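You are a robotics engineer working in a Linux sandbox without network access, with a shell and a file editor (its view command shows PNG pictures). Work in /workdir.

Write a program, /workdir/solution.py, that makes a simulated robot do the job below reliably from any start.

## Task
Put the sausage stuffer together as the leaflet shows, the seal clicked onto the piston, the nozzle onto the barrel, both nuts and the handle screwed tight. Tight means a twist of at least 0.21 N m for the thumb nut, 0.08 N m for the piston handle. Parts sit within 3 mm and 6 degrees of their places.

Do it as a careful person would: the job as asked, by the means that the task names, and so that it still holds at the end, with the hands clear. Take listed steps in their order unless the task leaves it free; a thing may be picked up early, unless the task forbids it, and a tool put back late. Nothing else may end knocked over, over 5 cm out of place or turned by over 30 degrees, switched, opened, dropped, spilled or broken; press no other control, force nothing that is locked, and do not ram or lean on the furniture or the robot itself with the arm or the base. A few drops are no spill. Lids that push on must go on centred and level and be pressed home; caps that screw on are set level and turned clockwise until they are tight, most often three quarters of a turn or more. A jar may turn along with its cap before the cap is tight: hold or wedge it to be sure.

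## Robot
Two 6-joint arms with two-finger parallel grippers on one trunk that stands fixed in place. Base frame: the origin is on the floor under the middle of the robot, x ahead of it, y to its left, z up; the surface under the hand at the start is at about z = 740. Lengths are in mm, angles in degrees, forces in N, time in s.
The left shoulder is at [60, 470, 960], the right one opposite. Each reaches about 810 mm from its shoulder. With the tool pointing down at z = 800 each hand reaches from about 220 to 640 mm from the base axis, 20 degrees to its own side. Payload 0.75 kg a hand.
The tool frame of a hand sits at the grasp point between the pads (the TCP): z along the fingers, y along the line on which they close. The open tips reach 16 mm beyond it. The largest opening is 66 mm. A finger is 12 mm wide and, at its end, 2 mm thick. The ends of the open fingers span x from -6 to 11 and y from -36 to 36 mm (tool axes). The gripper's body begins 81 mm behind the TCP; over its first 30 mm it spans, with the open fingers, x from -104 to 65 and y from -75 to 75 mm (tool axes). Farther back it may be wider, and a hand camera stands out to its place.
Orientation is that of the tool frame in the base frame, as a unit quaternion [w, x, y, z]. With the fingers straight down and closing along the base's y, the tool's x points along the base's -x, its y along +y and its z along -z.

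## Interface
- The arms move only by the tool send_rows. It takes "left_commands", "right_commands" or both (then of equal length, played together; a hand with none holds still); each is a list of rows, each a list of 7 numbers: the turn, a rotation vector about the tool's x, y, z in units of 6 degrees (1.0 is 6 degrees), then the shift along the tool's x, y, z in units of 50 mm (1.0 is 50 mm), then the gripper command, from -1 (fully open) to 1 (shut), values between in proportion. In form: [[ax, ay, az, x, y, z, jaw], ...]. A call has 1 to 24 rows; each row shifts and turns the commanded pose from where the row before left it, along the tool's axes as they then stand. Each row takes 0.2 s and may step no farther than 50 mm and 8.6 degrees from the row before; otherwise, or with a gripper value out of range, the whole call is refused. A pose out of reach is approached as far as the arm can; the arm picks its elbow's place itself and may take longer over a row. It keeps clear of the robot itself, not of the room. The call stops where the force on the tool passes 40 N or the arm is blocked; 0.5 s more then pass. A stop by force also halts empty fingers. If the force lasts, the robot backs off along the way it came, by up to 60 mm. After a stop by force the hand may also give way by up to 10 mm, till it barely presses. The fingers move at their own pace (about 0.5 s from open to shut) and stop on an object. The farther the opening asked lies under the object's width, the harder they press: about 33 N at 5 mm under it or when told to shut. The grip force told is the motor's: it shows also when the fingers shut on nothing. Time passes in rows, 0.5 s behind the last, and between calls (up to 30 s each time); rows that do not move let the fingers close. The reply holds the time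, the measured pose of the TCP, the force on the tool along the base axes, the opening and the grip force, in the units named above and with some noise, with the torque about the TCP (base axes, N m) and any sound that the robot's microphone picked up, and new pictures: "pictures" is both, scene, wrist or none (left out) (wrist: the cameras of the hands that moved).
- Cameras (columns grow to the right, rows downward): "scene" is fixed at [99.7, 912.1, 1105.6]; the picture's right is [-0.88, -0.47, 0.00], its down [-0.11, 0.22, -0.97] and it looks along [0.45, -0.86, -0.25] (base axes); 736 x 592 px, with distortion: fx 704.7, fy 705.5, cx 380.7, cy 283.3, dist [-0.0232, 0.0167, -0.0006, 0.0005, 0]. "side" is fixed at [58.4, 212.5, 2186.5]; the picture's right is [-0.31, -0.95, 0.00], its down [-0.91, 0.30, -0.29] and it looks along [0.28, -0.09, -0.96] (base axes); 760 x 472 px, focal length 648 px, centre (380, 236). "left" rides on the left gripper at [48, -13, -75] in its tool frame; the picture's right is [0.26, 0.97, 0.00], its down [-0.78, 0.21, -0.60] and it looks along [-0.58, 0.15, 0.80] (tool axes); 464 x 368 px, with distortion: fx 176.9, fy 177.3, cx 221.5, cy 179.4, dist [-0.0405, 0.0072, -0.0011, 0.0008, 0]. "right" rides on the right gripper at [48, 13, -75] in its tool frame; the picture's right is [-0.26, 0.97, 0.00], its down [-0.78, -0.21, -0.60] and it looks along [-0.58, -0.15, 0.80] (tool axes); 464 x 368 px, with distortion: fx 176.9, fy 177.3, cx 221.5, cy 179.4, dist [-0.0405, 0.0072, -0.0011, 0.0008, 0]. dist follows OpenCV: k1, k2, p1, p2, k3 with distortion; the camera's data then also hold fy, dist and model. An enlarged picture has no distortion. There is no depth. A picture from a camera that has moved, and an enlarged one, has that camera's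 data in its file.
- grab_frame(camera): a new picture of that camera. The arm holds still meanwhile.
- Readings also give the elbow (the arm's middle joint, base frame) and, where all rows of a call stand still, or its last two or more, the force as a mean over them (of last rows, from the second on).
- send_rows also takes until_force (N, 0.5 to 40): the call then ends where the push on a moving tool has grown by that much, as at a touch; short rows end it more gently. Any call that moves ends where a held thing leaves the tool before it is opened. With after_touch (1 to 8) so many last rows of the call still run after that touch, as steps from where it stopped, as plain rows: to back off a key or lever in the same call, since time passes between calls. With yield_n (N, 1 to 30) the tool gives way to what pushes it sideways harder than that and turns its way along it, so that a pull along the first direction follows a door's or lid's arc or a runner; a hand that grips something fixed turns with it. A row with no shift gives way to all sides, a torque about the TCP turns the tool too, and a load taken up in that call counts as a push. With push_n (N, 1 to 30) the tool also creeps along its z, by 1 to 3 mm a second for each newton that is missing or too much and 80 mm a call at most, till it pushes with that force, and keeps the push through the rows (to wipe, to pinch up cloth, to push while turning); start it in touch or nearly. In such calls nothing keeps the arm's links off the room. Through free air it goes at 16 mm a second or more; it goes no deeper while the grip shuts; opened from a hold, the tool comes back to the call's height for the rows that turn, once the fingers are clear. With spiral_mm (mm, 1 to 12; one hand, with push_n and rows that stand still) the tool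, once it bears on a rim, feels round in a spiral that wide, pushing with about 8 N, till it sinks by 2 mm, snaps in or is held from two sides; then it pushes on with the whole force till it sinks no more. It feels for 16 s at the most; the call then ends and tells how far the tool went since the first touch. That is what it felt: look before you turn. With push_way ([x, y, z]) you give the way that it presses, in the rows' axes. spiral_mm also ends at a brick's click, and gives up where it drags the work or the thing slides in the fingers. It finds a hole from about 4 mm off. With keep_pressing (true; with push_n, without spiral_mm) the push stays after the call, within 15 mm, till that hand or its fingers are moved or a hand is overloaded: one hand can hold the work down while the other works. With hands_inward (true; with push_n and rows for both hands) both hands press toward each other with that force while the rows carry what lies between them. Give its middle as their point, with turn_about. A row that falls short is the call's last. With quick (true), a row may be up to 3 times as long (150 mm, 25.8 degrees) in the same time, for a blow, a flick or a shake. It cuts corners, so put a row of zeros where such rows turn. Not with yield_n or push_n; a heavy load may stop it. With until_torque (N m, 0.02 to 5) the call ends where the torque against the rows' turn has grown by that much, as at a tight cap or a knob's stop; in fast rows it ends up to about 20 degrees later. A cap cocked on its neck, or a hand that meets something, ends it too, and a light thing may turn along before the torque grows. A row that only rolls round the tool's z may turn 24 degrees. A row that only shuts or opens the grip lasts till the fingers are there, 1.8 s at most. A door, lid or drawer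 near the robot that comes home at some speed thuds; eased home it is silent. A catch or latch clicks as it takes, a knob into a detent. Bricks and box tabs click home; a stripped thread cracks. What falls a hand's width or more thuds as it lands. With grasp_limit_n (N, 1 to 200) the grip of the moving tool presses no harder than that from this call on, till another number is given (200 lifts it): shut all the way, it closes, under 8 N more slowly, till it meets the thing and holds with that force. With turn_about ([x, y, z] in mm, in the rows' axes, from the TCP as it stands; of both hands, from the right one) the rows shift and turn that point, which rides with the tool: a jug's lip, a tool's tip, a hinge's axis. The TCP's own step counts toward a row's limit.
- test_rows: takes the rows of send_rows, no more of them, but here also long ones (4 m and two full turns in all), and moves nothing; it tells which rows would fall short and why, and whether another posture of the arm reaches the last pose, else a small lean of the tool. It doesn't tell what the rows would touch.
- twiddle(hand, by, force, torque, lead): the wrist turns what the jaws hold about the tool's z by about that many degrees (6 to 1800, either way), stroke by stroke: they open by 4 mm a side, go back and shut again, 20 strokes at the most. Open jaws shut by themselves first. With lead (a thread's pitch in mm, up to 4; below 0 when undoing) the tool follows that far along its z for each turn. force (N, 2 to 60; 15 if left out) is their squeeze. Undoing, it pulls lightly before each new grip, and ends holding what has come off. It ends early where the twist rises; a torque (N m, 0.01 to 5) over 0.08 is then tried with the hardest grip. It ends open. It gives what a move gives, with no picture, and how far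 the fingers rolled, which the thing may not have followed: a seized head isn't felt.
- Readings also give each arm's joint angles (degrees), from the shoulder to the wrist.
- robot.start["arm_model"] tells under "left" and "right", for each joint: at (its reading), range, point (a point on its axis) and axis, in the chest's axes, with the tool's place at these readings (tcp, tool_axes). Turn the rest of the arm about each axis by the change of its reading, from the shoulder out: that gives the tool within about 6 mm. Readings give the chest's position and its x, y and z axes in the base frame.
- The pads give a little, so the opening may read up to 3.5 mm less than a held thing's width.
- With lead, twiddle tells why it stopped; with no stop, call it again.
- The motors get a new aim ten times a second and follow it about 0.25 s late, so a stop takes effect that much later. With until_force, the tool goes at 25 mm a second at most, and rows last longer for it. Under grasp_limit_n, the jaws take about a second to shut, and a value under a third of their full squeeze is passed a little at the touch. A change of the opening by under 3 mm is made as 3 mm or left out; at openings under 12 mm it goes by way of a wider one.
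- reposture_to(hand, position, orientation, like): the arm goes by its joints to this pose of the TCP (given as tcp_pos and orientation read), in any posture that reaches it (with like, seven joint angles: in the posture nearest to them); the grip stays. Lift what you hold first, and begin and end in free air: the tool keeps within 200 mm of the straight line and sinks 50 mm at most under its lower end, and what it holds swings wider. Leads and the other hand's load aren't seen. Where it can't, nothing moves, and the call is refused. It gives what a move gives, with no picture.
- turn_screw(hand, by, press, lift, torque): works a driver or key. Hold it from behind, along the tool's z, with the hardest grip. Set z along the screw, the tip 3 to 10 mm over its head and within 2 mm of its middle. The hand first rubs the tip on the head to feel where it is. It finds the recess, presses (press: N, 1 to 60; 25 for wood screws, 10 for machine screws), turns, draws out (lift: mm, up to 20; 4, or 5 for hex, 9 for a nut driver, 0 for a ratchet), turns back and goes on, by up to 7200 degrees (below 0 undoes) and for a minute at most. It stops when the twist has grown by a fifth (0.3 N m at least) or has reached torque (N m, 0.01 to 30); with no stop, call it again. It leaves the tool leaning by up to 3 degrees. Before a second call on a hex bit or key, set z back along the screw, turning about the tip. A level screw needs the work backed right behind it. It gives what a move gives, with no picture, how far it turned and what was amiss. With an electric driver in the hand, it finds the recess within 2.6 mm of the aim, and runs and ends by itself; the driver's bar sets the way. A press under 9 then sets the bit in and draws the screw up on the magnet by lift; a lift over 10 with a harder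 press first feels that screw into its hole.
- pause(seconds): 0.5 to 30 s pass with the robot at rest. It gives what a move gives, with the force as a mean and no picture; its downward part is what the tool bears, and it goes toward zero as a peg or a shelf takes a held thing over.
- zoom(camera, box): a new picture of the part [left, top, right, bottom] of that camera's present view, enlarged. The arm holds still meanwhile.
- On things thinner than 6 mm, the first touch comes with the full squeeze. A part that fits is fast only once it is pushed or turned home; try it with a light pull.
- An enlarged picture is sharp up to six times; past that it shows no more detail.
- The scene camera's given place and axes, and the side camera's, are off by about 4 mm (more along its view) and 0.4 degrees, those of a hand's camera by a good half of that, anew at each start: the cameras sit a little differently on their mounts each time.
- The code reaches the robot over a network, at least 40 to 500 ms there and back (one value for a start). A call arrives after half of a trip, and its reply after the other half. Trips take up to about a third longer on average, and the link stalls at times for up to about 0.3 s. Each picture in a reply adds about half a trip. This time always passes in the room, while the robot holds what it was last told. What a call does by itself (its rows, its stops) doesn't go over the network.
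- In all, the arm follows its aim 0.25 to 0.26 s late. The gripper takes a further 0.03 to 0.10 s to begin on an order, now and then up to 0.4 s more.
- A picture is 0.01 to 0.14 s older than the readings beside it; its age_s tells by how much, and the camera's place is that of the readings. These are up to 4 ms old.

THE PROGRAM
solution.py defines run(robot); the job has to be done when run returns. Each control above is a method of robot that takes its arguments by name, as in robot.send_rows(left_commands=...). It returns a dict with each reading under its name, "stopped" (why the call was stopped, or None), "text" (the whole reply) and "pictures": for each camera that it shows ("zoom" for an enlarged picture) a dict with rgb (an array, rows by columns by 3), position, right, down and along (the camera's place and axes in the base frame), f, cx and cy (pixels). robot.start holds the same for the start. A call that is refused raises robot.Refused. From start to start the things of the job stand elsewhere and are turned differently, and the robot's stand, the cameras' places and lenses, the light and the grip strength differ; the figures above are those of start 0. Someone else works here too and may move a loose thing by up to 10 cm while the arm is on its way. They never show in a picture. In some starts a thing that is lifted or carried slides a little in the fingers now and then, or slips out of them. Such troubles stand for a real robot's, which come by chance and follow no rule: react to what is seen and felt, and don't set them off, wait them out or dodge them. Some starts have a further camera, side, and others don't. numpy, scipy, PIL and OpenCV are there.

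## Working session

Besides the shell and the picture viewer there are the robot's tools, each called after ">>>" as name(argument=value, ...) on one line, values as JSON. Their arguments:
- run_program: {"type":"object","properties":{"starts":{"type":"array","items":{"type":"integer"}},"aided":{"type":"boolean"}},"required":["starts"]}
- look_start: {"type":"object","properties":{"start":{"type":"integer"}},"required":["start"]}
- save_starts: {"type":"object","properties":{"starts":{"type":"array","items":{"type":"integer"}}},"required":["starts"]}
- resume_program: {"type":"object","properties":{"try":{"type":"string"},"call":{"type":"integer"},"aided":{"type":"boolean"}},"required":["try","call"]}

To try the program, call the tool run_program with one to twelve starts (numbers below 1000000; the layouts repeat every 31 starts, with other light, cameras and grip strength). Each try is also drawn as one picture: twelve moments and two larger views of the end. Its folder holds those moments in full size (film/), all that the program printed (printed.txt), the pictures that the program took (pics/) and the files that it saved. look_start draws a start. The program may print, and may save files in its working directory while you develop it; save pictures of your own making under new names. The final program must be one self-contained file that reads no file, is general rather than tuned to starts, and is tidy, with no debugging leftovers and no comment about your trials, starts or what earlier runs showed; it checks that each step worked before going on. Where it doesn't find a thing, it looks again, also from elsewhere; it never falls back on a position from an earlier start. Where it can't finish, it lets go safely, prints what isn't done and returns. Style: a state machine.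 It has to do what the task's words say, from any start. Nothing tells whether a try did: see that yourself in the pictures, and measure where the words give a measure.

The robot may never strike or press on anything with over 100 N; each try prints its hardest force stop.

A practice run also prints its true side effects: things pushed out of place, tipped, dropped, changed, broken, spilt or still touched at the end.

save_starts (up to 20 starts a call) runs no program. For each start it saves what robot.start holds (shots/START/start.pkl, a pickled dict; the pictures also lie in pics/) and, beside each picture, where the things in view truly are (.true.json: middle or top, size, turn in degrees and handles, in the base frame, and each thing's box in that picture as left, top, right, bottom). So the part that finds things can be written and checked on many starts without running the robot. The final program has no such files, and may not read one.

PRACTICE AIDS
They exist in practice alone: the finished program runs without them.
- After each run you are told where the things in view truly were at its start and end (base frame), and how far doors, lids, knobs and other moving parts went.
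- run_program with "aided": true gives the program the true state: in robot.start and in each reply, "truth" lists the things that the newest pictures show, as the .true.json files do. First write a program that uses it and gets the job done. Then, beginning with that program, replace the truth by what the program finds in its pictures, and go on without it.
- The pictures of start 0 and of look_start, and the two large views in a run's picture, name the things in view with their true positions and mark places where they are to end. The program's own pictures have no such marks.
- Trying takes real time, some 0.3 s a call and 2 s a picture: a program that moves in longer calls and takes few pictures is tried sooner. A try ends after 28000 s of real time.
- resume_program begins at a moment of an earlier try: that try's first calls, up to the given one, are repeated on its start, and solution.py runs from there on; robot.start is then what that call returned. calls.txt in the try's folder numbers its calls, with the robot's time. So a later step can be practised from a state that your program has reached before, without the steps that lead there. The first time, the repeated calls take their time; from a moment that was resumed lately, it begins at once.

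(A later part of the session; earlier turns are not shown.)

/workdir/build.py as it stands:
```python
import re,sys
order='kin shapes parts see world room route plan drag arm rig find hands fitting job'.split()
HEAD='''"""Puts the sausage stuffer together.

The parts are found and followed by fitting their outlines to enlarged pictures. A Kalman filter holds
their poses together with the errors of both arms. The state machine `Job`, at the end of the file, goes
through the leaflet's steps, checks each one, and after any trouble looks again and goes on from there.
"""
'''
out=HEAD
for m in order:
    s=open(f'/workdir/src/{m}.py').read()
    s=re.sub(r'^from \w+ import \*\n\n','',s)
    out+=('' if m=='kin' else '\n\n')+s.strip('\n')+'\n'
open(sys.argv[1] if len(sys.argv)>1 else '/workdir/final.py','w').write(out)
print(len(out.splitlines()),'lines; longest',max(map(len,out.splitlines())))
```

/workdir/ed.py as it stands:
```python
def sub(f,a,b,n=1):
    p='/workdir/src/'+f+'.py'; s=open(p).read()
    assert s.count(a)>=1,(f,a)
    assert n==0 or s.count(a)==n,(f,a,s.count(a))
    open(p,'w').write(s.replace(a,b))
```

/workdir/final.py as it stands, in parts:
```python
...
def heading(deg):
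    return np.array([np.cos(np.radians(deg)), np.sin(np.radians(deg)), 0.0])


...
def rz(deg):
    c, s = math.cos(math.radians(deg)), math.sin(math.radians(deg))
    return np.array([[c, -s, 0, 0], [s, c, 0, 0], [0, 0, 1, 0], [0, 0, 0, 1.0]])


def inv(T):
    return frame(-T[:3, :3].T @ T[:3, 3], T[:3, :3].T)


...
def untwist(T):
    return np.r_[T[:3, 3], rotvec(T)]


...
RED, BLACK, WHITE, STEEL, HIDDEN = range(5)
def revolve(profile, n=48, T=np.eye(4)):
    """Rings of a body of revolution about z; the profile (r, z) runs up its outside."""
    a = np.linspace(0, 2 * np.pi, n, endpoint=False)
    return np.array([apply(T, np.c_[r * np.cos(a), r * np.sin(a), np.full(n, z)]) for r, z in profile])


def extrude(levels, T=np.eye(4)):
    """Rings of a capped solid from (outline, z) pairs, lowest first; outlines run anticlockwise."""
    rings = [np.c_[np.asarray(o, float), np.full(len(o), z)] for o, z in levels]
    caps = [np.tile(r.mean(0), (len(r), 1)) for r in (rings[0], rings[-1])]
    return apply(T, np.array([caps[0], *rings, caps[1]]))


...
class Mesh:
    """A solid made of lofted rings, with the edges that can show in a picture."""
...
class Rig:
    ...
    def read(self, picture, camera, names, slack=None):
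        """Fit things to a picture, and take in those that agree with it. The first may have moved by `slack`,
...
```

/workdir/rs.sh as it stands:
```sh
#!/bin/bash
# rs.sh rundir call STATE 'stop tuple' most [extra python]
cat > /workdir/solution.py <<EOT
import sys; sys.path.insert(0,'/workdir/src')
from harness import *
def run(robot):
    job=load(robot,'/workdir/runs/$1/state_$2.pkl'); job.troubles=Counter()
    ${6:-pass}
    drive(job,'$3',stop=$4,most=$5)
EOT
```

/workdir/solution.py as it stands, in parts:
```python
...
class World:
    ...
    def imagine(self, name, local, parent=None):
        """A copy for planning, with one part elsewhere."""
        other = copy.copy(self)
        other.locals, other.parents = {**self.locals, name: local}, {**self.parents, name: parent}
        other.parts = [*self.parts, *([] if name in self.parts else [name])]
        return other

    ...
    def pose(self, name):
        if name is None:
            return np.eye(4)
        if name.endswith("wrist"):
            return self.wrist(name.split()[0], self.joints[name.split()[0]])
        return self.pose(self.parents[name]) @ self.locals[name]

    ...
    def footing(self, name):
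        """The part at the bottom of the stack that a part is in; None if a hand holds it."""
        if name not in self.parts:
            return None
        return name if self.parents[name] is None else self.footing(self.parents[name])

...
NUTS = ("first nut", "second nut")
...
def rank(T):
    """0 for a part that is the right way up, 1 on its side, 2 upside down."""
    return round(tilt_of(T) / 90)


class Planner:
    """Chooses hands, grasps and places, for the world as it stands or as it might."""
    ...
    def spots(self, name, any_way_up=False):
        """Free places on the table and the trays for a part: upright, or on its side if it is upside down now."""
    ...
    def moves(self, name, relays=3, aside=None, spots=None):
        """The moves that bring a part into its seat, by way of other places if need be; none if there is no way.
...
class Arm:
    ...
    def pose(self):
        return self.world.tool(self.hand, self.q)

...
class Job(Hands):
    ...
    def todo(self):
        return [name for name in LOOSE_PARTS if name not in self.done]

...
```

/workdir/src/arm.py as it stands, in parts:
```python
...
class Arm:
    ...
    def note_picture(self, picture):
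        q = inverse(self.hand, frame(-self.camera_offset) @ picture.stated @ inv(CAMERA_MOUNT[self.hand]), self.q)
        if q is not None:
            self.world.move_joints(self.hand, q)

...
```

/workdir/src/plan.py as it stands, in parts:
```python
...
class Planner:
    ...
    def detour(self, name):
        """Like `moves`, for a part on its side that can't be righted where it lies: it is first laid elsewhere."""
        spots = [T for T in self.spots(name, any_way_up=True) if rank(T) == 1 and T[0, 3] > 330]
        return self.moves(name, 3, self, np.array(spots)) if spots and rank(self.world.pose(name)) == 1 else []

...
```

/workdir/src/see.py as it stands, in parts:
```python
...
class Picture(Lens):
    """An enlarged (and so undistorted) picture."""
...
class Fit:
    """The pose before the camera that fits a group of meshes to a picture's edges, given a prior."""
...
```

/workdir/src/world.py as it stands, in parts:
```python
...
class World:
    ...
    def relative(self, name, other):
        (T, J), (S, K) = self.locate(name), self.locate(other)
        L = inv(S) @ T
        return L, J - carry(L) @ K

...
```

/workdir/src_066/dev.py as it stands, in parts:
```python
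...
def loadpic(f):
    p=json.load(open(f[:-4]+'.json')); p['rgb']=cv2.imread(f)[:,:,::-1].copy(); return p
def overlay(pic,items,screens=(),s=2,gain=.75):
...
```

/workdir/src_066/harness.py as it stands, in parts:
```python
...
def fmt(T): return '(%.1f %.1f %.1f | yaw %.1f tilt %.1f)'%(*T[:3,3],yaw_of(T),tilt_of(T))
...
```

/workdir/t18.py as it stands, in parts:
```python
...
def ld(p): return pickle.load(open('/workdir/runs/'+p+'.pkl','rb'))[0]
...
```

View /workdir/v/a.png

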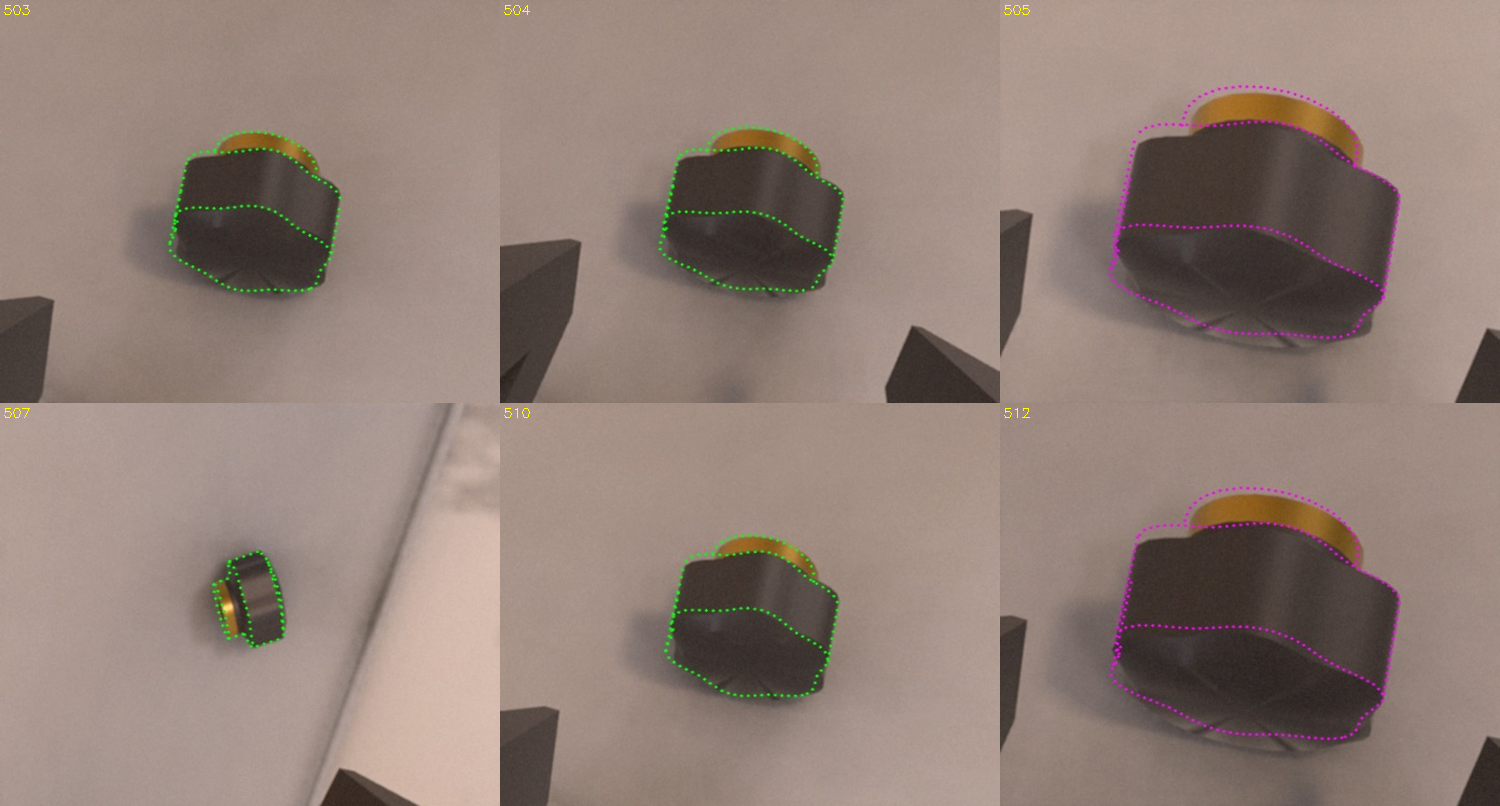

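```bash
cd /workdir; cat src/dev.py | head -70; tail -30 runs/071_start2012/calls.txt | cut -c1-150; cat src/shapes.py
```

```text
import pickle,time
from kin import *
def pose(r,h):
    q=r[h+'_orientation']; return frame(r[h+'_tcp_pos'],Rotation.from_quat([q[1],q[2],q[3],q[0]]).as_matrix())
def joints(r,h): return np.delete(r[h+'_joint angles'],2)
class A0:
    def __init__(s,robot,h):
        s.r=robot;s.h=h;s.cmd=pose(robot.start,h);s.last=robot.start;s.jaw=-1;s.log=[]
        s.band=np.array([.2,.6,.6,.3,.3,.5])
    @property
    def T(s): return pose(s.last,s.h)
    @property
    def q(s): return inverse(s.h,s.T,joints(s.last,s.h))
    def send(s,Ts,**k):
        for i in range(0,len(Ts),24):
            rows=[]
            for T in Ts[i:i+24]:
                D=inv(s.cmd)@T; rows.append(list(rotvec(D)/6)+list(D[:3,3]/50)+[s.jaw]); s.cmd=T
            s.last=s.r.send_rows(**{s.h+'_commands':rows},**k)
            s.log.append((s.cmd,{a:b for a,b in s.last.items() if a!='pictures'}))
            if s.last['stopped']: print('STOP',s.last['stopped']); break
        return s.last
    def line(s,T,step=40,still=0,**k):
        d,a=gap(s.cmd,T); n=int(max(d/step,a/8))+1
        return s.send([blend(s.cmd,T,(i+1)/n) for i in range(n)]+[T]*still,**k)
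    def settle(s,T,n=4,show=False):
        qs=inverse(s.h,T,s.q)
        for i in range(n):
            q=s.q; c=inverse(s.h,s.cmd,q); e=qs-q; lag=c-q
            if show: print('   ',np.round(s.T[:3,3]-T[:3,3],1),np.round(e,2),np.round(lag,2))
            if gap(s.T,T)[0]<.3 and gap(s.T,T)[1]<.3: break
            tol=np.array([.02,.03,.04,.1,.07,.2])
            new=c.copy()
            for j in range(6):
                if abs(e[j])<tol[j]: continue
                sg=np.sign(e[j])
                new[j]=qs[j]+sg*max(sg*lag[j],.7*s.band[j])
            s.send([forward(s.h,new)]*2)
        if show: print('  =',np.round(s.T[:3,3]-T[:3,3],1),np.round(qs-s.q,2))
def truth(r): 
    d={}
    for t in r.get('truth',[]): d.setdefault(t['name'],[]).append(t)
    return d
def cam_of(p): return frame(p['position'],np.array([p['right'],p['down'],p['along']]).T)
import json
def loadpic(f):
    p=json.load(open(f[:-4]+'.json')); p['rgb']=cv2.imread(f)[:,:,::-1].copy(); return p
def overlay(pic,items,screens=(),s=2,gain=.75):
    from see import Outline
    im=cv2.resize((255*(pic.rgb[:,:,::-1]/255.)**gain).astype(np.uint8),None,fx=s,fy=s,interpolation=cv2.INTER_CUBIC)
    for group,T in items:
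        o=Outline(pic,group,T,screens,spacing=5)
        if not len(o.points): continue
        uv,n,J=o.project(T); off,w,_=o.match(T,.7)
        for p,a,b in zip(uv,off,w):
            cv2.circle(im,tuple(int(x) for x in ((p+.5)*s-.5)*16),14,(0,255,0) if abs(a)<1 and b>.3 else (255,128,0),-1,cv2.LINE_AA,4)
    return im
NAME={'stuffer base':'base','stuffer barrel':'barrel','sausage nozzle':'nozzle','stuffer piston':'piston','piston seal':'seal','guide bridge':'bridge','thumb nut':'nut','piston handle':'handle','parts tray':'tray'}
def true_pose(t):
    n=NAME.get(t['name']); c=t['centre']; z=t['foot_top_z'][0]; y=t['yaw']
    if n in('base','bridge','tray'): return frame((c[0],c[1],z))@rz(y-90)
    if n=='barrel': return frame((c[0],c[1],z))@rz(y-90)@shift(-17)
    if n=='nozzle': return frame(c)@rz(y-90)@shift(-50)
    if n in('nut','piston'): y+=30
    return frame((c[0],c[1],z))@rz(y)
np.set_printoptions(suppress=True,linewidth=170,precision=2)
490 783.0 s zoom
491 788.0 s send_rows
492 788.3 s zoom
493 790.4 s send_rows
494 790.7 s zoom
495 792.5 s send_rows
496 793.8 s send_rows
497 794.1 s zoom
498 795.7 s send_rows
499 797.1 s send_rows
500 799.3 s send_rows
501 804.3 s send_rows
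502 805.5 s send_rows
503 806.5 s send_rows
504 806.7 s zoom
505 807.3 s zoom
506 807.7 s zoom
507 808.2 s zoom
508 814.1 s send_rows
509 814.4 s zoom
510 816.6 s send_rows
511 816.9 s zoom
512 818.7 s send_rows
513 818.9 s zoom
514 820.5 s send_rows
515 821.8 s send_rows
516 824.0 s send_rows
517 829.4 s send_rows
518 830.5 s send_rows
519 831.5 s send_rows
from kin import *

# ------------------------------------------------------------------ shapes

RED, BLACK, WHITE, STEEL, HIDDEN = range(5)


def revolve(profile, n=48, T=np.eye(4)):
    """Rings of a body of revolution about z; the profile (r, z) runs up its outside."""
    a = np.linspace(0, 2 * np.pi, n, endpoint=False)
    return np.array([apply(T, np.c_[r * np.cos(a), r * np.sin(a), np.full(n, z)]) for r, z in profile])


def extrude(levels, T=np.eye(4)):
    """Rings of a capped solid from (outline, z) pairs, lowest first; outlines run anticlockwise."""
    rings = [np.c_[np.asarray(o, float), np.full(len(o), z)] for o, z in levels]
    caps = [np.tile(r.mean(0), (len(r), 1)) for r in (rings[0], rings[-1])]
    return apply(T, np.array([caps[0], *rings, caps[1]]))


def oblong(hx, hy, r, n=7):
    points = []
    for k, (sx, sy) in enumerate(((1, 1), (-1, 1), (-1, -1), (1, -1))):
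        a = np.radians(90 * k + np.linspace(0, 90, n))
        points += list(np.c_[sx * (hx - r) + r * np.cos(a), sy * (hy - r) + r * np.sin(a)])
    return np.array(points)


def rectangle(x0, x1, y0, y1):
    return [(x1, y0), (x1, y1), (x0, y1), (x0, y0)]


def block(x0, x1, y0, y1, z0, z1, T=np.eye(4)):
    return extrude([(rectangle(x0, x1, y0, y1), z) for z in (z0, z1)], T)


class Mesh:
    """A solid made of lofted rings, with the edges that can show in a picture."""

    def __init__(self, *lofts):
        triangles, edges, colours, surface = [], [], [], []
        for rings, colour in lofts:
            a, d = rings[:-1], rings[1:]
            b, c = np.roll(a, -1, 1), np.roll(d, -1, 1)
            normal = np.cross(c - a, d - b)
            normal /= np.linalg.norm(normal, axis=-1, keepdims=True) + 1e-12
            for corners in ((a, b, c), (a, c, d)):
                triangles.append(np.stack(corners, 2).reshape(-1, 3, 3))
                colours.append(np.full(len(triangles[-1]), colour))
            closed = np.allclose(rings[0], rings[-1])
            rim = np.stack([a, b, normal, np.roll(normal, 1, 0)], 2)[0 if closed else 1:]
            seam = np.stack([a, d, normal, np.roll(normal, 1, 1)], 2)
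            if colour != HIDDEN:
                for group in (rim, seam):
                    edges.append(group.reshape(-1, 4, 3))
                    surface.append(np.full(len(edges[-1]), colour))
        triangles, colours = np.concatenate(triangles), np.concatenate(colours)
        normal = np.cross(triangles[:, 1] - triangles[:, 0], triangles[:, 2] - triangles[:, 0])
        keep = np.linalg.norm(normal, axis=1) > 1e-6
        self.triangles, self.normals, self.colours = triangles[keep], normal[keep], colours[keep]
        edges = np.concatenate(edges) if edges else np.zeros((0, 4, 3))
        surface = np.concatenate(surface) if surface else np.zeros(0, int)
        bend = np.einsum("ij,ij->i", edges[:, 2], edges[:, 3])
        keep = ((np.linalg.norm(edges[:, 1] - edges[:, 0], axis=1) > 1e-6) & (bend < 0.99999)
                & (np.linalg.norm(edges[:, 2:], axis=2).min(1) > 0.5))
        self.edges, self.edge_colours, self.sharp = edges[keep], surface[keep], bend[keep] < 0.8
        corners = self.triangles.reshape(-1, 3)
        self.low, self.high = corners.min(0), corners.max(0)
        self.middle = (self.low + self.high) / 2
        self.radius = float(np.linalg.norm(corners - self.middle, axis=1).max())

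    def outline(self, eye, spacing):
        """Points on the creases and contours seen from `eye`, `spacing` (an angle) apart:
        their places, tangents, outward directions, colours and whether they are contours."""
        a, b, n1, n2 = self.edges.transpose(1, 0, 2)
        view = eye - (a + b) / 2
        front1, front2 = np.einsum("ij,ij->i", n1, view) > 0, np.einsum("ij,ij->i", n2, view) > 0
        contour = front1 != front2
        shown = np.flatnonzero(contour | (self.sharp & front1))
        view = view[shown]
        span = np.linalg.norm(np.cross((b - a)[shown], view), axis=1) / np.einsum("ij,ij->i", view, view)
        span = np.minimum(span, 2.0)
        end = np.cumsum(span)
        at = np.arange(spacing / 2, end[-1] if len(end) else 0, spacing)
        k = np.searchsorted(end, at)
        i = shown[k]
        points = b[i] + (a[i] - b[i]) * ((end[k] - at) / span[k])[:, None]
        return points, unit(b[i] - a[i]), unit(n1[i] + n2[i] + 1e-9), self.edge_colours[i], contour[i]

    def hides(self, eye, points):
        """Which of the points lie behind this solid for the eye."""
        rays = points - eye
        along = np.clip((rays @ (self.middle - eye)) / np.einsum("ij,ij->i", rays, rays), 0, 1)
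        near = np.flatnonzero(np.linalg.norm(eye + along[:, None] * rays - self.middle, axis=1) < self.radius)
        hidden = np.zeros(len(points), bool)
        corners = self.triangles - eye
        corners = corners[np.einsum("ij,ij->i", self.normals, corners[:, 0]) < -1e-6]
        if len(near) and len(corners):
            M = np.linalg.inv(corners.transpose(0, 2, 1)).astype(np.float32)
            r = rays[near].T.astype(np.float32)
            u, v, w = M[:, 0] @ r, M[:, 1] @ r, M[:, 2] @ r
            hidden[near] = ((np.minimum(np.minimum(u, v), w) >= 0) & (u + v + w > 1)).any(0)
        return hidden
```

```bash
cd /workdir; cat src/arm.py; cat > t55.py <<'EOT'
from t18 import *
import glob
j=ld('071_start2012/state_507'); W=j.world
items=[]
for n in (557,559,561,563,554,555):
    f='/workdir/runs/071_start2012/pics/%d_zoom.png'%n
    p=Picture(loadpic(f)); print(n,p.f,np.round(p.stated[:3,3]))
EOT
python3 t55.py
```

```text
from drag import *

# ------------------------------------------------------------- arm control

JOINT_GRAIN = np.array([0.03, 0.04, 0.05, 0.1, 0.08, 0.15])
STIFFNESS = np.array([84.0, 260.0, 185.0, 56.0, 80.0, 20.0])
HOME = {hand: tool_frame((310, 420 * side, 1070), 180 - 12 * side) for hand, side in SIDE.items()}


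class Trouble(Exception):
    """A step did not go as planned. `dead_ends` are the hands and poses that had best not be tried again."""

    def __init__(self, why, *dead_ends):
        super().__init__(why)
        self.dead_ends = dead_ends


class NoWay(Trouble):
    """A move is out of reach or not clear."""


class Dropped(Trouble):
    """What a hand held has left it."""


def friction(q):
    """How far each aim has to lead its joint before it slides; the shoulder's grows with the reach."""
    reach = 306 * math.sin(math.radians(q[1] + 11)) + 300 * math.sin(math.radians(q[1] + q[2]))
    return np.array([0.3, 0.16 + 0.00105 * reach, 0.36, 0.1, 0.12, 0.22])


def read_pose(reply, hand):
    w, x, y, z = reply[hand + "_orientation"]
    return frame(reply[hand + "_tcp_pos"], Rotation.from_quat([x, y, z, w]).as_matrix())


class Arm:
    """One arm. Each joint sticks until its aim leads it by `sag`, give or take its friction (degrees)."""

    def __init__(self, rig, hand):
        self.rig, self.world, self.hand = rig, rig.world, hand
        start = rig.robot.start
        self.aim = read_pose(start, hand)
        self.camera_offset = start["pictures"][hand]["position"] - (self.aim @ CAMERA_MOUNT[hand])[:3, 3]
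        self.sag = np.zeros(6)
        self.note(start)
        self.width, self.holding, self.held_width = WIDEST, None, 0.0

    def note(self, reply):
        hand = self.hand
        angles = np.delete(reply[hand + "_joint angles"], 2)
        exact = inverse(hand, read_pose(reply, hand), angles)
        self.q = angles if exact is None or abs(exact - angles).max() > 1 else exact
        self.force = np.array(reply.get(hand + "_mean force", reply[hand + "_contact_force"]))
        self.torque = np.array(reply[hand + "_ft_torque"])
        self.opening = self.world.openings[hand] = reply[hand + "_opening"]
        self.world.move_joints(hand, self.q)

    def note_picture(self, picture):
        q = inverse(self.hand, frame(-self.camera_offset) @ picture.stated @ inv(CAMERA_MOUNT[self.hand]), self.q)
        if q is not None:
            self.world.move_joints(self.hand, q)

    @property
    def pose(self):
        return self.world.tool(self.hand, self.q)

    @property
    def load(self):
        return self.world.group(self.hand)

    @property
    def is_free(self):
        return not self.holding and self.world.screwing != self.hand

    @property
    def lag(self):
        aimed = inverse(self.hand, self.aim, self.q)
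        return self.sag if aimed is None else wrap(aimed - self.q)

    def lead(self, q, force, torque=(0, 0, 0)):
        """How far the aims have to lead the joints for the tool to exert a force (N) and a torque (N m)."""
        J = jacobian(self.hand, q)
        return np.degrees(np.degrees(J[:3].T) @ force / 1000 + J[3:].T @ torque) / STIFFNESS

    def lose_aim(self):
        self.aim = forward(self.hand, self.q + self.sag - self.lead(self.q, self.force, self.torque))

    def rows(self, aims):
        """Rows that lead the aim through the given poses, none of them too long."""
        rows = []
        for goal in aims:
            start, (distance, angle) = self.aim, gap(self.aim, goal)
            rolling = distance < 0.01 and start[:3, 2] @ goal[:3, 2] > 1 - 1e-9
            count = int(max(distance / 48, angle / (23.9 if rolling else 8.3))) + 1
            for k in range(count):
                aim = blend(start, goal, (k + 1) / count)
                step = np.round(untwist(inv(self.aim) @ aim), 5)
                step[:5] *= not rolling
                rows.append([*(step[3:] / 6), *(step[:3] / 50), 1 - 2 * self.width / WIDEST])
                self.aim = self.aim @ twist(step)
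        return [[float(x) for x in row] for row in rows]

    def play(self, aims, **options):
        """Send the aim through poses (as the motors read them). Returns whether all were played."""
        rows = self.rows(aims)
        for k in range(0, len(rows), 24):
            reply = self.rig.call("send_rows", **{self.hand + "_commands": rows[k:k + 24]}, **options)
            halted = reply["stopped"] or "out of reach" in reply["text"]
            if "pose is now the measured one" in reply["text"]:
                self.aim = read_pose(reply, self.hand)
            elif halted or "push_n" in options:
                self.lose_aim()
            if self.holding and ("left the tool" in str(reply["stopped"]) or self.opening < self.held_width / 2 - 1):
                name, self.holding = self.holding, None
                self.world.forget(name)
                raise Dropped(f"the {name} slipped out of the {self.hand} hand")
            if halted:
                return False
        return True

    def follow(self, path, forces=None, rest=1, **options):
        """Lead the joints along a path, each aimed beyond its friction in the way that it has to go.
        `forces` are what the tool is to exert at each of its points."""
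        before, reached, pulled, aims = self.q, self.q, np.zeros(6), []
        travel = abs(np.array(path) - before).max(0)
        for k, q in enumerate(path):
            moving = abs(q - reached) > JOINT_GRAIN
            pulled = np.where(moving, np.sign(q - reached), pulled)
            reached = np.where(moving, q, reached)
            lead = self.sag + pulled * friction(q) + (0 if forces is None else self.lead(q, forces[k]))
            aims.append(forward(self.hand, reached + lead))
        done = self.play(aims + aims[-1:] * rest, **options)
        if done and forces is None:
            error = self.lag - self.sag
            moved = (travel > 0.8) | ((self.q - before) * pulled > 0.05)
            sliding = (pulled != 0) & (moved | (error * pulled > friction(q)))
            error -= np.where(sliding, pulled * friction(q), np.clip(error, -friction(q), friction(q)))
            self.sag += (0.9 if travel.max() > 4 else 0.5) * error
        return done

    def solve(self, T, near=None):
        q = self.world.solve(self.hand, T, self.q if near is None else near)
        if q is None or (q < JOINT_LOW).any() or (q > JOINT_HIGH).any():
            raise NoWay(f"the {self.hand} arm can't reach", (self.hand, T))
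        return q

    def line(self, goal, step):
        """The joint path that takes the fingers straight to a pose."""
        start, path = self.pose, [self.q]
        distance, angle = gap(start, goal)
        count = int(max(distance / step, angle / min(7, step / 2.5))) + 1
        for k in range(count):
            path.append(self.solve(blend(start, goal, (k + 1) / count), path[-1]))
        return path[1:]

    def claim(self, path):
        """Have the other arm, if it is free, get out of the way of a path. Returns the path."""
        room, other = Room(self.world, self.hand, things=False), self.rig.arms[OTHER[self.hand]]
        if other.is_free and min(room.clearance(q, self.opening, self.load) for q in path) < 3:
            other.make_way()
        return path

    def glide(self, goal, step=12):
        """Go straight to a pose through free air."""
        path = self.claim(self.line(goal, step))
        if len(path) > 1:
            path.insert(-1, 0.25 * path[-2] + 0.75 * path[-1])
        if not self.follow(path) and self.rig.reply["stopped"]:
            raise Trouble(f"the {self.hand} hand has met something", (self.hand, goal))

    def settle(self, goal, tolerance=0.6, point=(0, 0, 0), loose=(0, 0, 0), tries=7):
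        """Bring a point of the hand to its place within the tolerance (mm); twice that along `loose`."""
        for k in range(tries):
            error = apply(goal, point) - apply(self.pose, point)
            axes = rz(bearing(goal[:3, 3] - shoulder(self.hand)))[:3, :3]
            judged = (error - 0.6 * (error @ loose) * np.array(loose)) @ axes
            if gap(self.pose, goal)[1] > 0.5 + 0.4 * tolerance:
                self.glide(goal)
            elif np.linalg.norm(judged) > tolerance * (1 + 0.6 * k / tries):
                self.glide(frame(axes @ np.where(abs(judged) > tolerance / 2, error @ axes, 0)) @ self.pose)
            else:
                break

    def push(self, goal, force=(0, 0, 0), step=4, **options):
        """Go straight towards a pose that lies in touch with something, and press on by a force there."""
        path = self.claim(self.line(goal, step))
        ramp = np.linspace(0, 1, int(np.linalg.norm(force) / 2.5) + 2)[1:]
        forces = [np.zeros(3)] * (len(path) - 1) + [share * np.array(force) for share in ramp]
        return self.follow(path + path[-1:] * (len(ramp) - 1), forces, 2, **options)

    def travel(self, goal, opening=None):
        """Go to a pose of the fingers by a way that is clear. They are opened only where there is room."""
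        room, near = Room(self.world, self.hand), self.world.postures(self.hand, goal)
        if opening is not None:
            if opening > self.opening + 3 and room.finger_room(self.pose, opening) < 8:
                self.make_way()
            self.width = opening
        q = self.solve(goal, None if np.isnan(near).any() else near)
        for _ in range(3):
            path = route(room, self.q, q, max(self.width, self.opening), self.load)
            if path is None:
                break
            path = [self.q] + path
            if self.follow([0.6 * path[0] + 0.4 * path[1], *path[1:-1], 0.3 * path[-2] + 0.7 * path[-1], path[-1]]):
                return
            if self.rig.reply["stopped"]:
                raise Trouble(f"the {self.hand} arm was stopped on its way: {self.rig.reply['stopped']}")
        raise NoWay(f"no clear way for the {self.hand} arm", (self.hand, goal))

    @property
    def is_parked(self):
        return gap(self.pose, HOME[self.hand])[0] < 60

    def make_way(self):
        """Try to park. Returns whether the arm has moved there."""
        if self.is_parked or self.world.screwing == self.hand:
            return False
        try:
            self.travel(HOME[self.hand])
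        except NoWay:
            return False
        return True

    def jaws(self, width, **options):
        self.width = float(np.clip(width, 0, WIDEST))
        self.play([self.aim], **options)

    def grip(self, force):
        self.jaws(0, grasp_limit_n=force)
        self.jaws(0)

    def roll(self, angle, step=23.0, **options):
        """Turn the last joint alone: clockwise, seen from behind the fingers."""
        count = int(abs(angle) / step) + 1
        return self.play([self.aim @ rz(angle * (k + 1) / count) for k in range(count)], **options)
557 811.9 [ 261. -419. 1148.]
559 898.4 [360. 624. 922.]
561 715.2 [381. 592. 882.]
563 978.3 [385. 580. 868.]
554 2054.9 [  90. -813. 1188.]
555 1049.3 [ 265.  427. 1145.]
```

```bash
cd /workdir; cat > t55.py <<'EOT'
from t18 import *
import glob, parts
from scipy.optimize import minimize
j=ld('071_start2012/state_507'); W=j.world
def mesh(rc=10,zc=7,r=15,amp=1,z1=18,k=.5,z2=19.7,z3=None):
    lobes = np.array([(r + amp*np.cos(np.radians(6 * a))) * heading(a)[:2] for a in np.arange(0, 360, 7.5)])
    return Mesh((revolve([(0, 0), (rc, 0), (rc, zc)], 24), STEEL),(extrude([(lobes, zc), (lobes, z1), (lobes*k, z2)]), BLACK))
items=[]
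for n in (559,561,563,555):
    p=Picture(loadpic('/workdir/runs/071_start2012/pics/%d_zoom.png'%n)); j.arms['left'].note_picture(p)
    T=W.relative('first nut','left camera')[0]; items.append((p,T))
def ev(m,show=False):
    out=[];ims=[]
    for p,T in items:
        f=max((Fit(p,[(m,np.eye(4))],T@rz(a),np.diag(np.square([3,3,3,5,5,8.]))) for a in (0,15,-15,30)),key=lambda f:f.score)
        out.append((round(f.score,2),np.round(untwist(inv(T)@f.pose),0)))
        ims.append(overlay(p,[([(m,np.eye(4))],f.pose)]))
    if show: cv2.imwrite('/workdir/v/a.png',np.vstack([np.hstack(ims[:2]),np.hstack(ims[2:])]))
    return out
for kw in ({},dict(z2=20.5),dict(z2=21,k=.4),dict(z1=17.5,z2=20),dict(amp=1.3),dict(amp=.8),dict(zc=7.5),dict(zc=8)):
    print(kw,ev(mesh(**kw),not kw))
EOT
python3 t55.py
```

```text
{} [(0.86, array([ 1., -0., -0.,  0.,  0.,  9.])), (0.75, array([ 1., -0., -0.,  0.,  0.,  9.])), (0.7, array([ 1., -0., -0.,  1.,  1.,  9.])), (0.71, array([ 1.,  1.,  1., -4., -0.,  2.]))]
{'z2': 20.5} [(0.86, array([ 1., -0., -0.,  0.,  0.,  9.])), (0.74, array([ 1., -0., -0.,  1.,  0.,  9.])), (0.67, array([ 1., -0., -0.,  1.,  0.,  9.])), (0.79, array([ 1.,  1.,  1., -1., -1.,  3.]))]
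{'z2': 21, 'k': 0.4} [(0.85, array([ 1., -0., -0.,  0.,  0.,  9.])), (0.75, array([ 1., -0., -0.,  0.,  0.,  9.])), (0.66, array([ 1., -0., -0.,  1.,  0.,  9.])), (0.79, array([ 1.,  0.,  1., -1.,  0., 12.]))]
{'z1': 17.5, 'z2': 20} [(0.72, array([ 1., -0., -0.,  2.,  1.,  9.])), (0.62, array([ 1., -1.,  0., -1., -1.,  9.])), (0.51, array([ 1.,  1., -0.,  2.,  0., 13.])), (0.72, array([ 1.,  1.,  1., -4., -1.,  2.]))]
{'amp': 1.3} [(0.76, array([ 2., -1., -1.,  1., -0., 10.])), (0.65, array([ 1., -1., -0.,  1., -0., 10.])), (0.55, array([ 1., -0., -0.,  1.,  0., 10.])), (0.66, array([ 1.,  0.,  1., -4.,  0., 16.]))]
{'amp': 0.8} [(0.86, array([1., 0., 0., 0., 0., 9.])), (0.75, array([1., 0., 0., 0., 0., 9.])), (0.67, array([1., 0., 0., 0., 0., 9.])), (0.71, array([ 0.,  1.,  1., -4.,  0.,  5.]))]
{'zc': 7.5} [(0.73, array([ 1., -0., -0.,  0.,  0.,  9.])), (0.64, array([ 1., -0.,  0.,  0.,  0.,  9.])), (0.56, array([ 1., -0., -0.,  1.,  0.,  9.])), (0.67, array([ 1.,  1.,  1., -5., -1.,  2.]))]
{'zc': 8} [(0.71, array([ 2., -1., -0., -3., -2.,  9.])), (0.61, array([ 2., -1., -0., -4., -2.,  9.])), (0.56, array([ 1., -0., -0.,  1.,  0.,  9.])), (0.59, array([ 1.,  1.,  1., -4., -0., 28.]))]
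```

View /workdir/v/a.png

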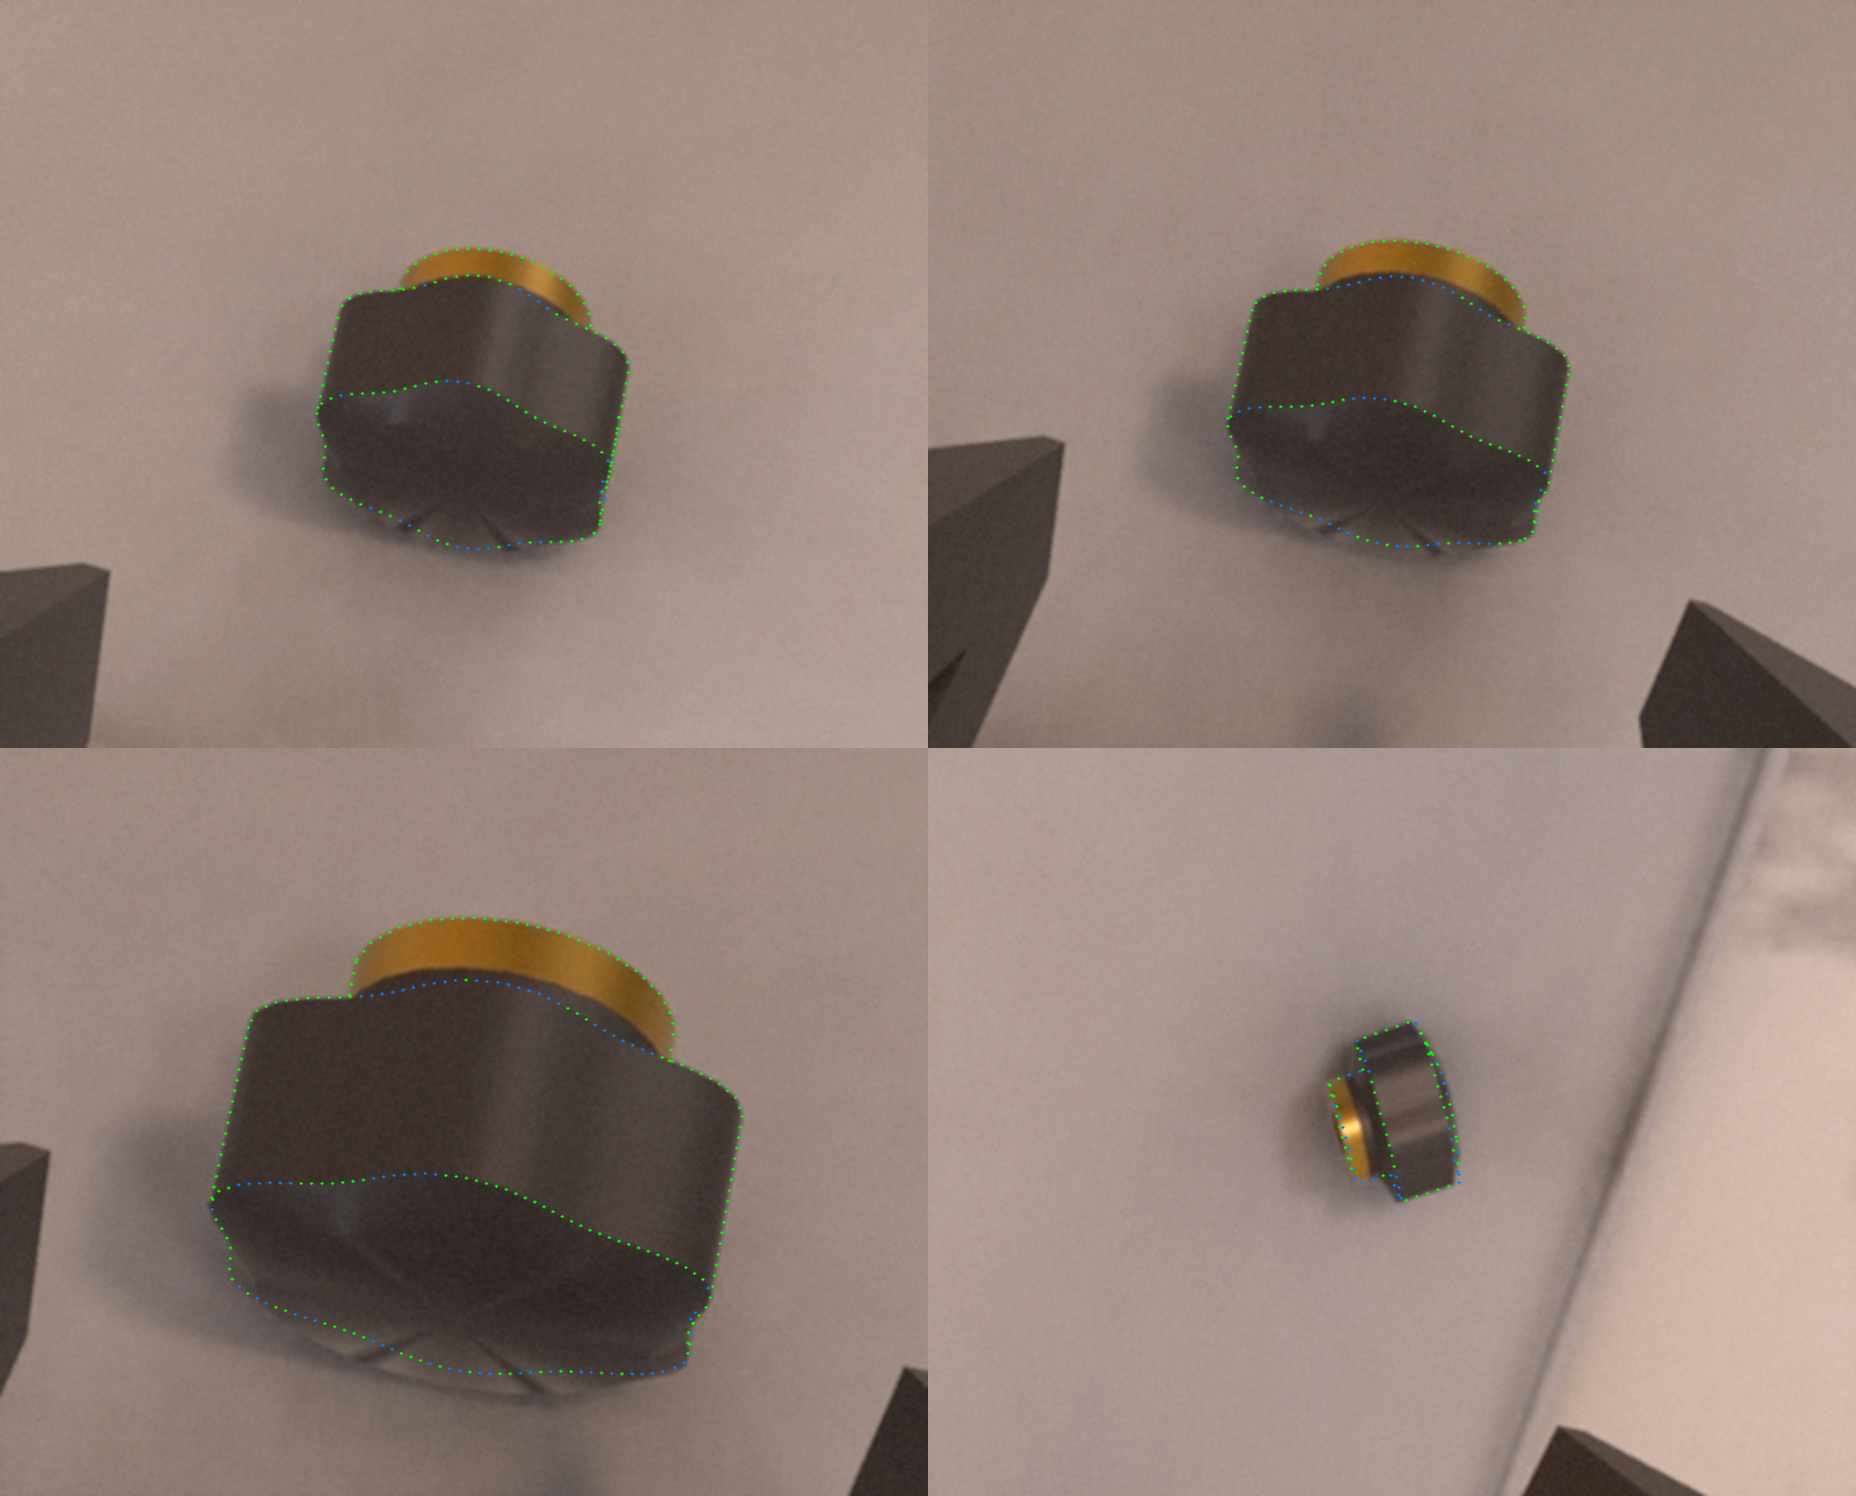

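```bash
cd /workdir; python3 - <<'EOT'
from ed import sub
sub('rig','''(name == "piston" or world.footing(name) == "base")''','''(name == "piston" or world.footing(name) in ("base", *NUTS))''')
sub('rig','''"nut": (0.55, (20, 40))''','''"nut": (0.55, (0, 20, 40))''')
EOT
./rs.sh 071_start2012 490 NUT "('HANDLE',)" 8; cat solution.py
```

```text
import sys; sys.path.insert(0,'/workdir/src')
from harness import *
def run(robot):
    job=load(robot,'/workdir/runs/071_start2012/state_490.pkl'); job.troubles=Counter()
    pass
    drive(job,'NUT',stop=('HANDLE',),most=8)
```

>>> resume_program(try="071_start2012", call=490)

```text
start 2012: the program ran to its end; ended at 1199 s after 255 calls; force stops 0; side effects: none; picture: runs/072_start2012/film.png
truly, at the start (base frame, mm): stuffer base middle [430.0, 83.0, 826.0], turned 156.0 degrees; stuffer barrel middle [511.0, 509.0, 799.0], turned -94.0 degrees; stuffer piston middle [537.0, -298.0, 836.0], turned -97.0 degrees; guide bridge middle [451.0, -229.0, 751.0], turned -86.0 degrees; sausage nozzle middle [381.0, 382.0, 764.0], turned -94.0 degrees; piston seal middle [530.0, -151.0, 750.0], turned -67.0 degrees; thumb nut middle [301.0, 416.0, 754.0], turned -10.0 degrees; thumb nut middle [327.0, -245.0, 754.0], turned 95.0 degrees; piston handle middle [351.0, -133.0, 759.0], turned -164.0 degrees; parts tray middle [444.0, 453.0, 752.0], turned -94.0 degrees; parts tray middle [466.0, -228.0, 745.0], turned -86.0 degrees; leaflet middle [803.0, 395.0, 873.0], turned -86.0 degrees; oregano shaker middle [695.0, -151.0, 786.0], turned -90.0 degrees; fennel shaker middle [695.0, -227.0, 786.0], turned -90.0 degrees
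truly, at the end (base frame, mm): stuffer base middle [351.0, 46.0, 826.0], turned 105.0 degrees; stuffer barrel middle [367.0, 50.0, 814.0], turned 106.0 degrees; stuffer piston middle [350.0, 45.0, 855.0], turned -58.0 degrees; guide bridge middle [350.0, 45.0, 897.0], turned -75.0 degrees; sausage nozzle middle [452.0, 75.0, 781.0], turned 107.0 degrees; piston seal middle [350.0, 45.0, 777.0], turned 9.0 degrees; thumb nut middle [332.0, 118.0, 914.0], turned 59.0 degrees; thumb nut middle [370.0, -27.0, 914.0], turned -172.0 degrees; piston handle middle [351.0, -133.0, 759.0], turned -164.0 degrees; parts tray middle [466.0, -228.0, 745.0], turned -86.0 degrees; parts tray middle [444.0, 453.0, 752.0], turned -94.0 degrees; oregano shaker middle [695.0, -151.0, 786.0], turned -90.0 degrees; fennel shaker middle [695.0, -227.0, 786.0], turned -90.0 degrees
NUT
NUT
HANDLE
not done: handle
```

```bash
cd /workdir; cp final_052.py solution.py; grep -E "TROUBLE|REACH|PUT|STATE" runs/072_start2012/log.txt | cut -c1-200; cat > t56.py <<'EOT'
from t18 import *
j=ld('067_start2012/state_468'); W=j.world
print(j.todo, [(n,fmt(W.pose(n))) for n in j.todo if n in W.parts])
n=j.todo[0]
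P=Planner(W); t=time.time(); m=P.moves(n); print('moves',[(x.hand,round(x.cost,1),fmt(x.way[-1])) for x in m],time.time()-t)
t=time.time(); m=P.detour(n); print('detour',[(x.hand,round(x.cost,1),fmt(x.way[-1])) for x in m],time.time()-t)
# random side-lying nuts
rng=np.random.default_rng(1)
sp=[T for T in P.spots(n,True) if rank(T)==1]
for T in [sp[i] for i in rng.choice(len(sp),14)]:
    Q=Planner(W.imagine(n,T)); t=time.time(); m=Q.moves(n); d=[] if m else Q.detour(n)
    print(fmt(T),len(m),[(x.hand,round(x.cost,1),fmt(x.way[-1])) for x in d],'%.1fs'%(time.time()-t))
EOT
python3 t56.py
```

```text
STATE NUT clock 776 real 171
 REACH first nut left cost 8.0 lean 46 (415.0 530.5 758.8 | yaw -157.4 tilt 90.2) to (542.0 189.0 740.0 | yaw 95.8 tilt 0.0) call 490
 PUT left (542.0 189.0 740.0 | yaw 95.8 tilt 0.0)
 REACH first nut left cost 1.5 lean 0 (543.4 190.0 740.0 | yaw 96.5 tilt 0.3) to (332.8 116.0 904.2 | yaw 75.2 tilt 0.2) call 513
STATE NUT clock 1024 real 551
 REACH second nut right cost 3.1 lean 0 (329.5 -247.3 743.9 | yaw 5.1 tilt 0.2) to (372.2 -28.4 903.9 | yaw 15.2 tilt 0.2) call 637
STATE HANDLE clock 1199 real 873
['first nut', 'second nut', 'handle'] [('first nut', '(275.3 178.4 755.6 | yaw -64.1 tilt 90.7)'), ('second nut', '(329.3 -247.2 743.9 | yaw 5.1 tilt 0.1)'), ('handle', '(353.3 -134.9 743.9 | yaw 16.6 tilt 0.1)')]
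moves [] 0.44907069206237793
detour [('left', np.float64(9.6), '(351.0 214.7 754.5 | yaw -155.3 tilt 90.0)'), ('left', np.float64(11.5), '(549.1 336.6 744.0 | yaw 101.1 tilt 0.0)'), ('left', np.float64(1.6), '(332.1 116.6 904.1 | yaw -44.7 tilt 0.1)')] 0.5886273384094238
(436.5 549.5 758.5 | yaw -95.2 tilt 90.0) 2 [] 0.3s
(572.2 470.0 758.5 | yaw -175.8 tilt 90.0) 2 [] 0.4s
(300.0 255.9 754.5 | yaw -44.4 tilt 90.0) 2 [] 0.3s
(499.7 478.1 758.5 | yaw -39.4 tilt 90.0) 2 [] 0.3s
(497.1 154.1 754.5 | yaw -51.6 tilt 90.0) 0 [('left', np.float64(6.4), '(452.7 548.1 758.5 | yaw -139.6 tilt 90.0)'), ('left', np.float64(7.0), '(571.7 215.8 740.0 | yaw 138.4 tilt 0.0)'), ('left', np.float64(1.6), '(332.1 116.6 904.1 | yaw 135.3 tilt 0.1)')] 0.8s
(547.7 545.0 758.5 | yaw 91.4 tilt 90.0) 0 [('left', np.float64(6.3), '(447.1 423.5 758.5 | yaw 143.2 tilt 90.0)'), ('left', np.float64(7.0), '(571.4 215.3 740.0 | yaw -107.6 tilt 0.0)'), ('left', np.float64(1.6), '(332.1 116.6 904.1 | yaw -104.7 tilt 0.1)')] 0.7s
(487.1 354.7 758.5 | yaw -82.1 tilt 90.0) 0 [('left', np.float64(6.4), '(431.9 547.4 758.5 | yaw 11.2 tilt 90.0)'), ('left', np.float64(6.9), '(594.0 275.0 740.0 | yaw 58.2 tilt 0.0)'), ('left', np.float64(3.3), '(332.1 116.6 904.1 | yaw 95.3 tilt 0.1)')] 1.0s
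(462.8 228.7 754.5 | yaw -111.9 tilt 90.0) 0 [('left', np.float64(6.3), '(436.5 549.5 758.5 | yaw -95.2 tilt 90.0)'), ('left', np.float64(7.3), '(507.2 150.2 740.0 | yaw -144.7 tilt 0.0)'), ('left', np.float64(1.6), '(332.1 116.6 904.1 | yaw -164.7 tilt 0.1)')] 0.7s
(511.9 132.3 754.5 | yaw 115.4 tilt 90.0) 0 [('left', np.float64(6.3), '(450.5 460.1 758.5 | yaw 73.5 tilt 90.0)'), ('left', np.float64(7.5), '(589.0 279.4 740.0 | yaw 129.8 tilt 0.0)'), ('left', np.float64(6.4), '(332.1 116.6 904.1 | yaw 155.3 tilt 0.1)')] 0.6s
(559.4 490.3 758.5 | yaw 165.1 tilt 90.0) 0 [('left', np.float64(6.3), '(438.8 406.4 758.5 | yaw 139.9 tilt 90.0)'), ('left', np.float64(6.9), '(571.7 215.8 740.0 | yaw 138.4 tilt 0.0)'), ('left', np.float64(1.6), '(332.1 116.6 904.1 | yaw 135.3 tilt 0.1)')] 0.8s
(503.2 150.5 754.5 | yaw 66.0 tilt 90.0) 0 [('left', np.float64(6.3), '(447.1 423.5 758.5 | yaw 143.2 tilt 90.0)'), ('left', np.float64(7.0), '(571.4 215.3 740.0 | yaw -107.6 tilt 0.0)'), ('left', np.float64(1.6), '(332.1 116.6 904.1 | yaw -104.7 tilt 0.1)')] 0.7s
(411.1 432.6 758.5 | yaw -129.1 tilt 90.0) 0 [('left', np.float64(7.7), '(436.5 549.5 758.5 | yaw -95.2 tilt 90.0)'), ('left', np.float64(7.3), '(507.2 150.2 740.0 | yaw -144.7 tilt 0.0)'), ('left', np.float64(1.6), '(332.1 116.6 904.1 | yaw -164.7 tilt 0.1)')] 0.8s
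(356.6 281.6 754.5 | yaw -161.4 tilt 90.0) 2 [] 0.4s
(516.0 12.8 754.5 | yaw 22.1 tilt 90.0) 0 [('left', np.float64(7.4), '(358.0 278.6 754.5 | yaw 123.2 tilt 90.0)'), ('left', np.float64(7.8), '(511.4 121.6 740.0 | yaw 41.6 tilt 0.0)'), ('left', np.float64(1.6), '(332.1 116.6 904.1 | yaw 75.3 tilt 0.1)')] 0.7s
```

```bash
cd /workdir; rm -rf src_073; cp -r src src_073; python3 build.py final.py; python3 unused.py; python3 build.py solution.py; cp solution.py final_073.py; wc solution.py; head -40 solution.py; python3 -c "import ast;ast.parse(open('solution.py').read())"; awk 'length>120' solution.py | wc -l
```

```text
3128 lines; longest 120
unused []
twice []
long []
methods []
attrs set()
funcs ['run']
never set run state
3128 lines; longest 120
  3128  19018 155503 solution.py
"""Puts the sausage stuffer together.

The parts are found and followed by fitting their outlines to enlarged pictures. A Kalman filter holds
their poses together with the errors of both arms. The state machine `Job`, at the end of the file, goes
through the leaflet's steps, checks each one, and after any trouble looks again and goes on from there.
"""
import copy
import math
from collections import Counter, namedtuple

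import cv2
import numpy as np
from scipy.spatial.transform import Rotation

# ---------------------------------------------------------------- geometry

UP = np.array([0.0, 0.0, 1.0])


def unit(v):
    v = np.asarray(v, float)
    return v / np.linalg.norm(v, axis=-1, keepdims=True)


def cross(a, b):
    return a[..., [1, 2, 0]] * b[..., [2, 0, 1]] - a[..., [2, 0, 1]] * b[..., [1, 2, 0]]


def wrap(deg):
    return (deg + 180.0) % 360.0 - 180.0


def heading(deg):
    return np.array([np.cos(np.radians(deg)), np.sin(np.radians(deg)), 0.0])


def bearing(v):
    return float(np.degrees(np.arctan2(v[1], v[0])))


0
```

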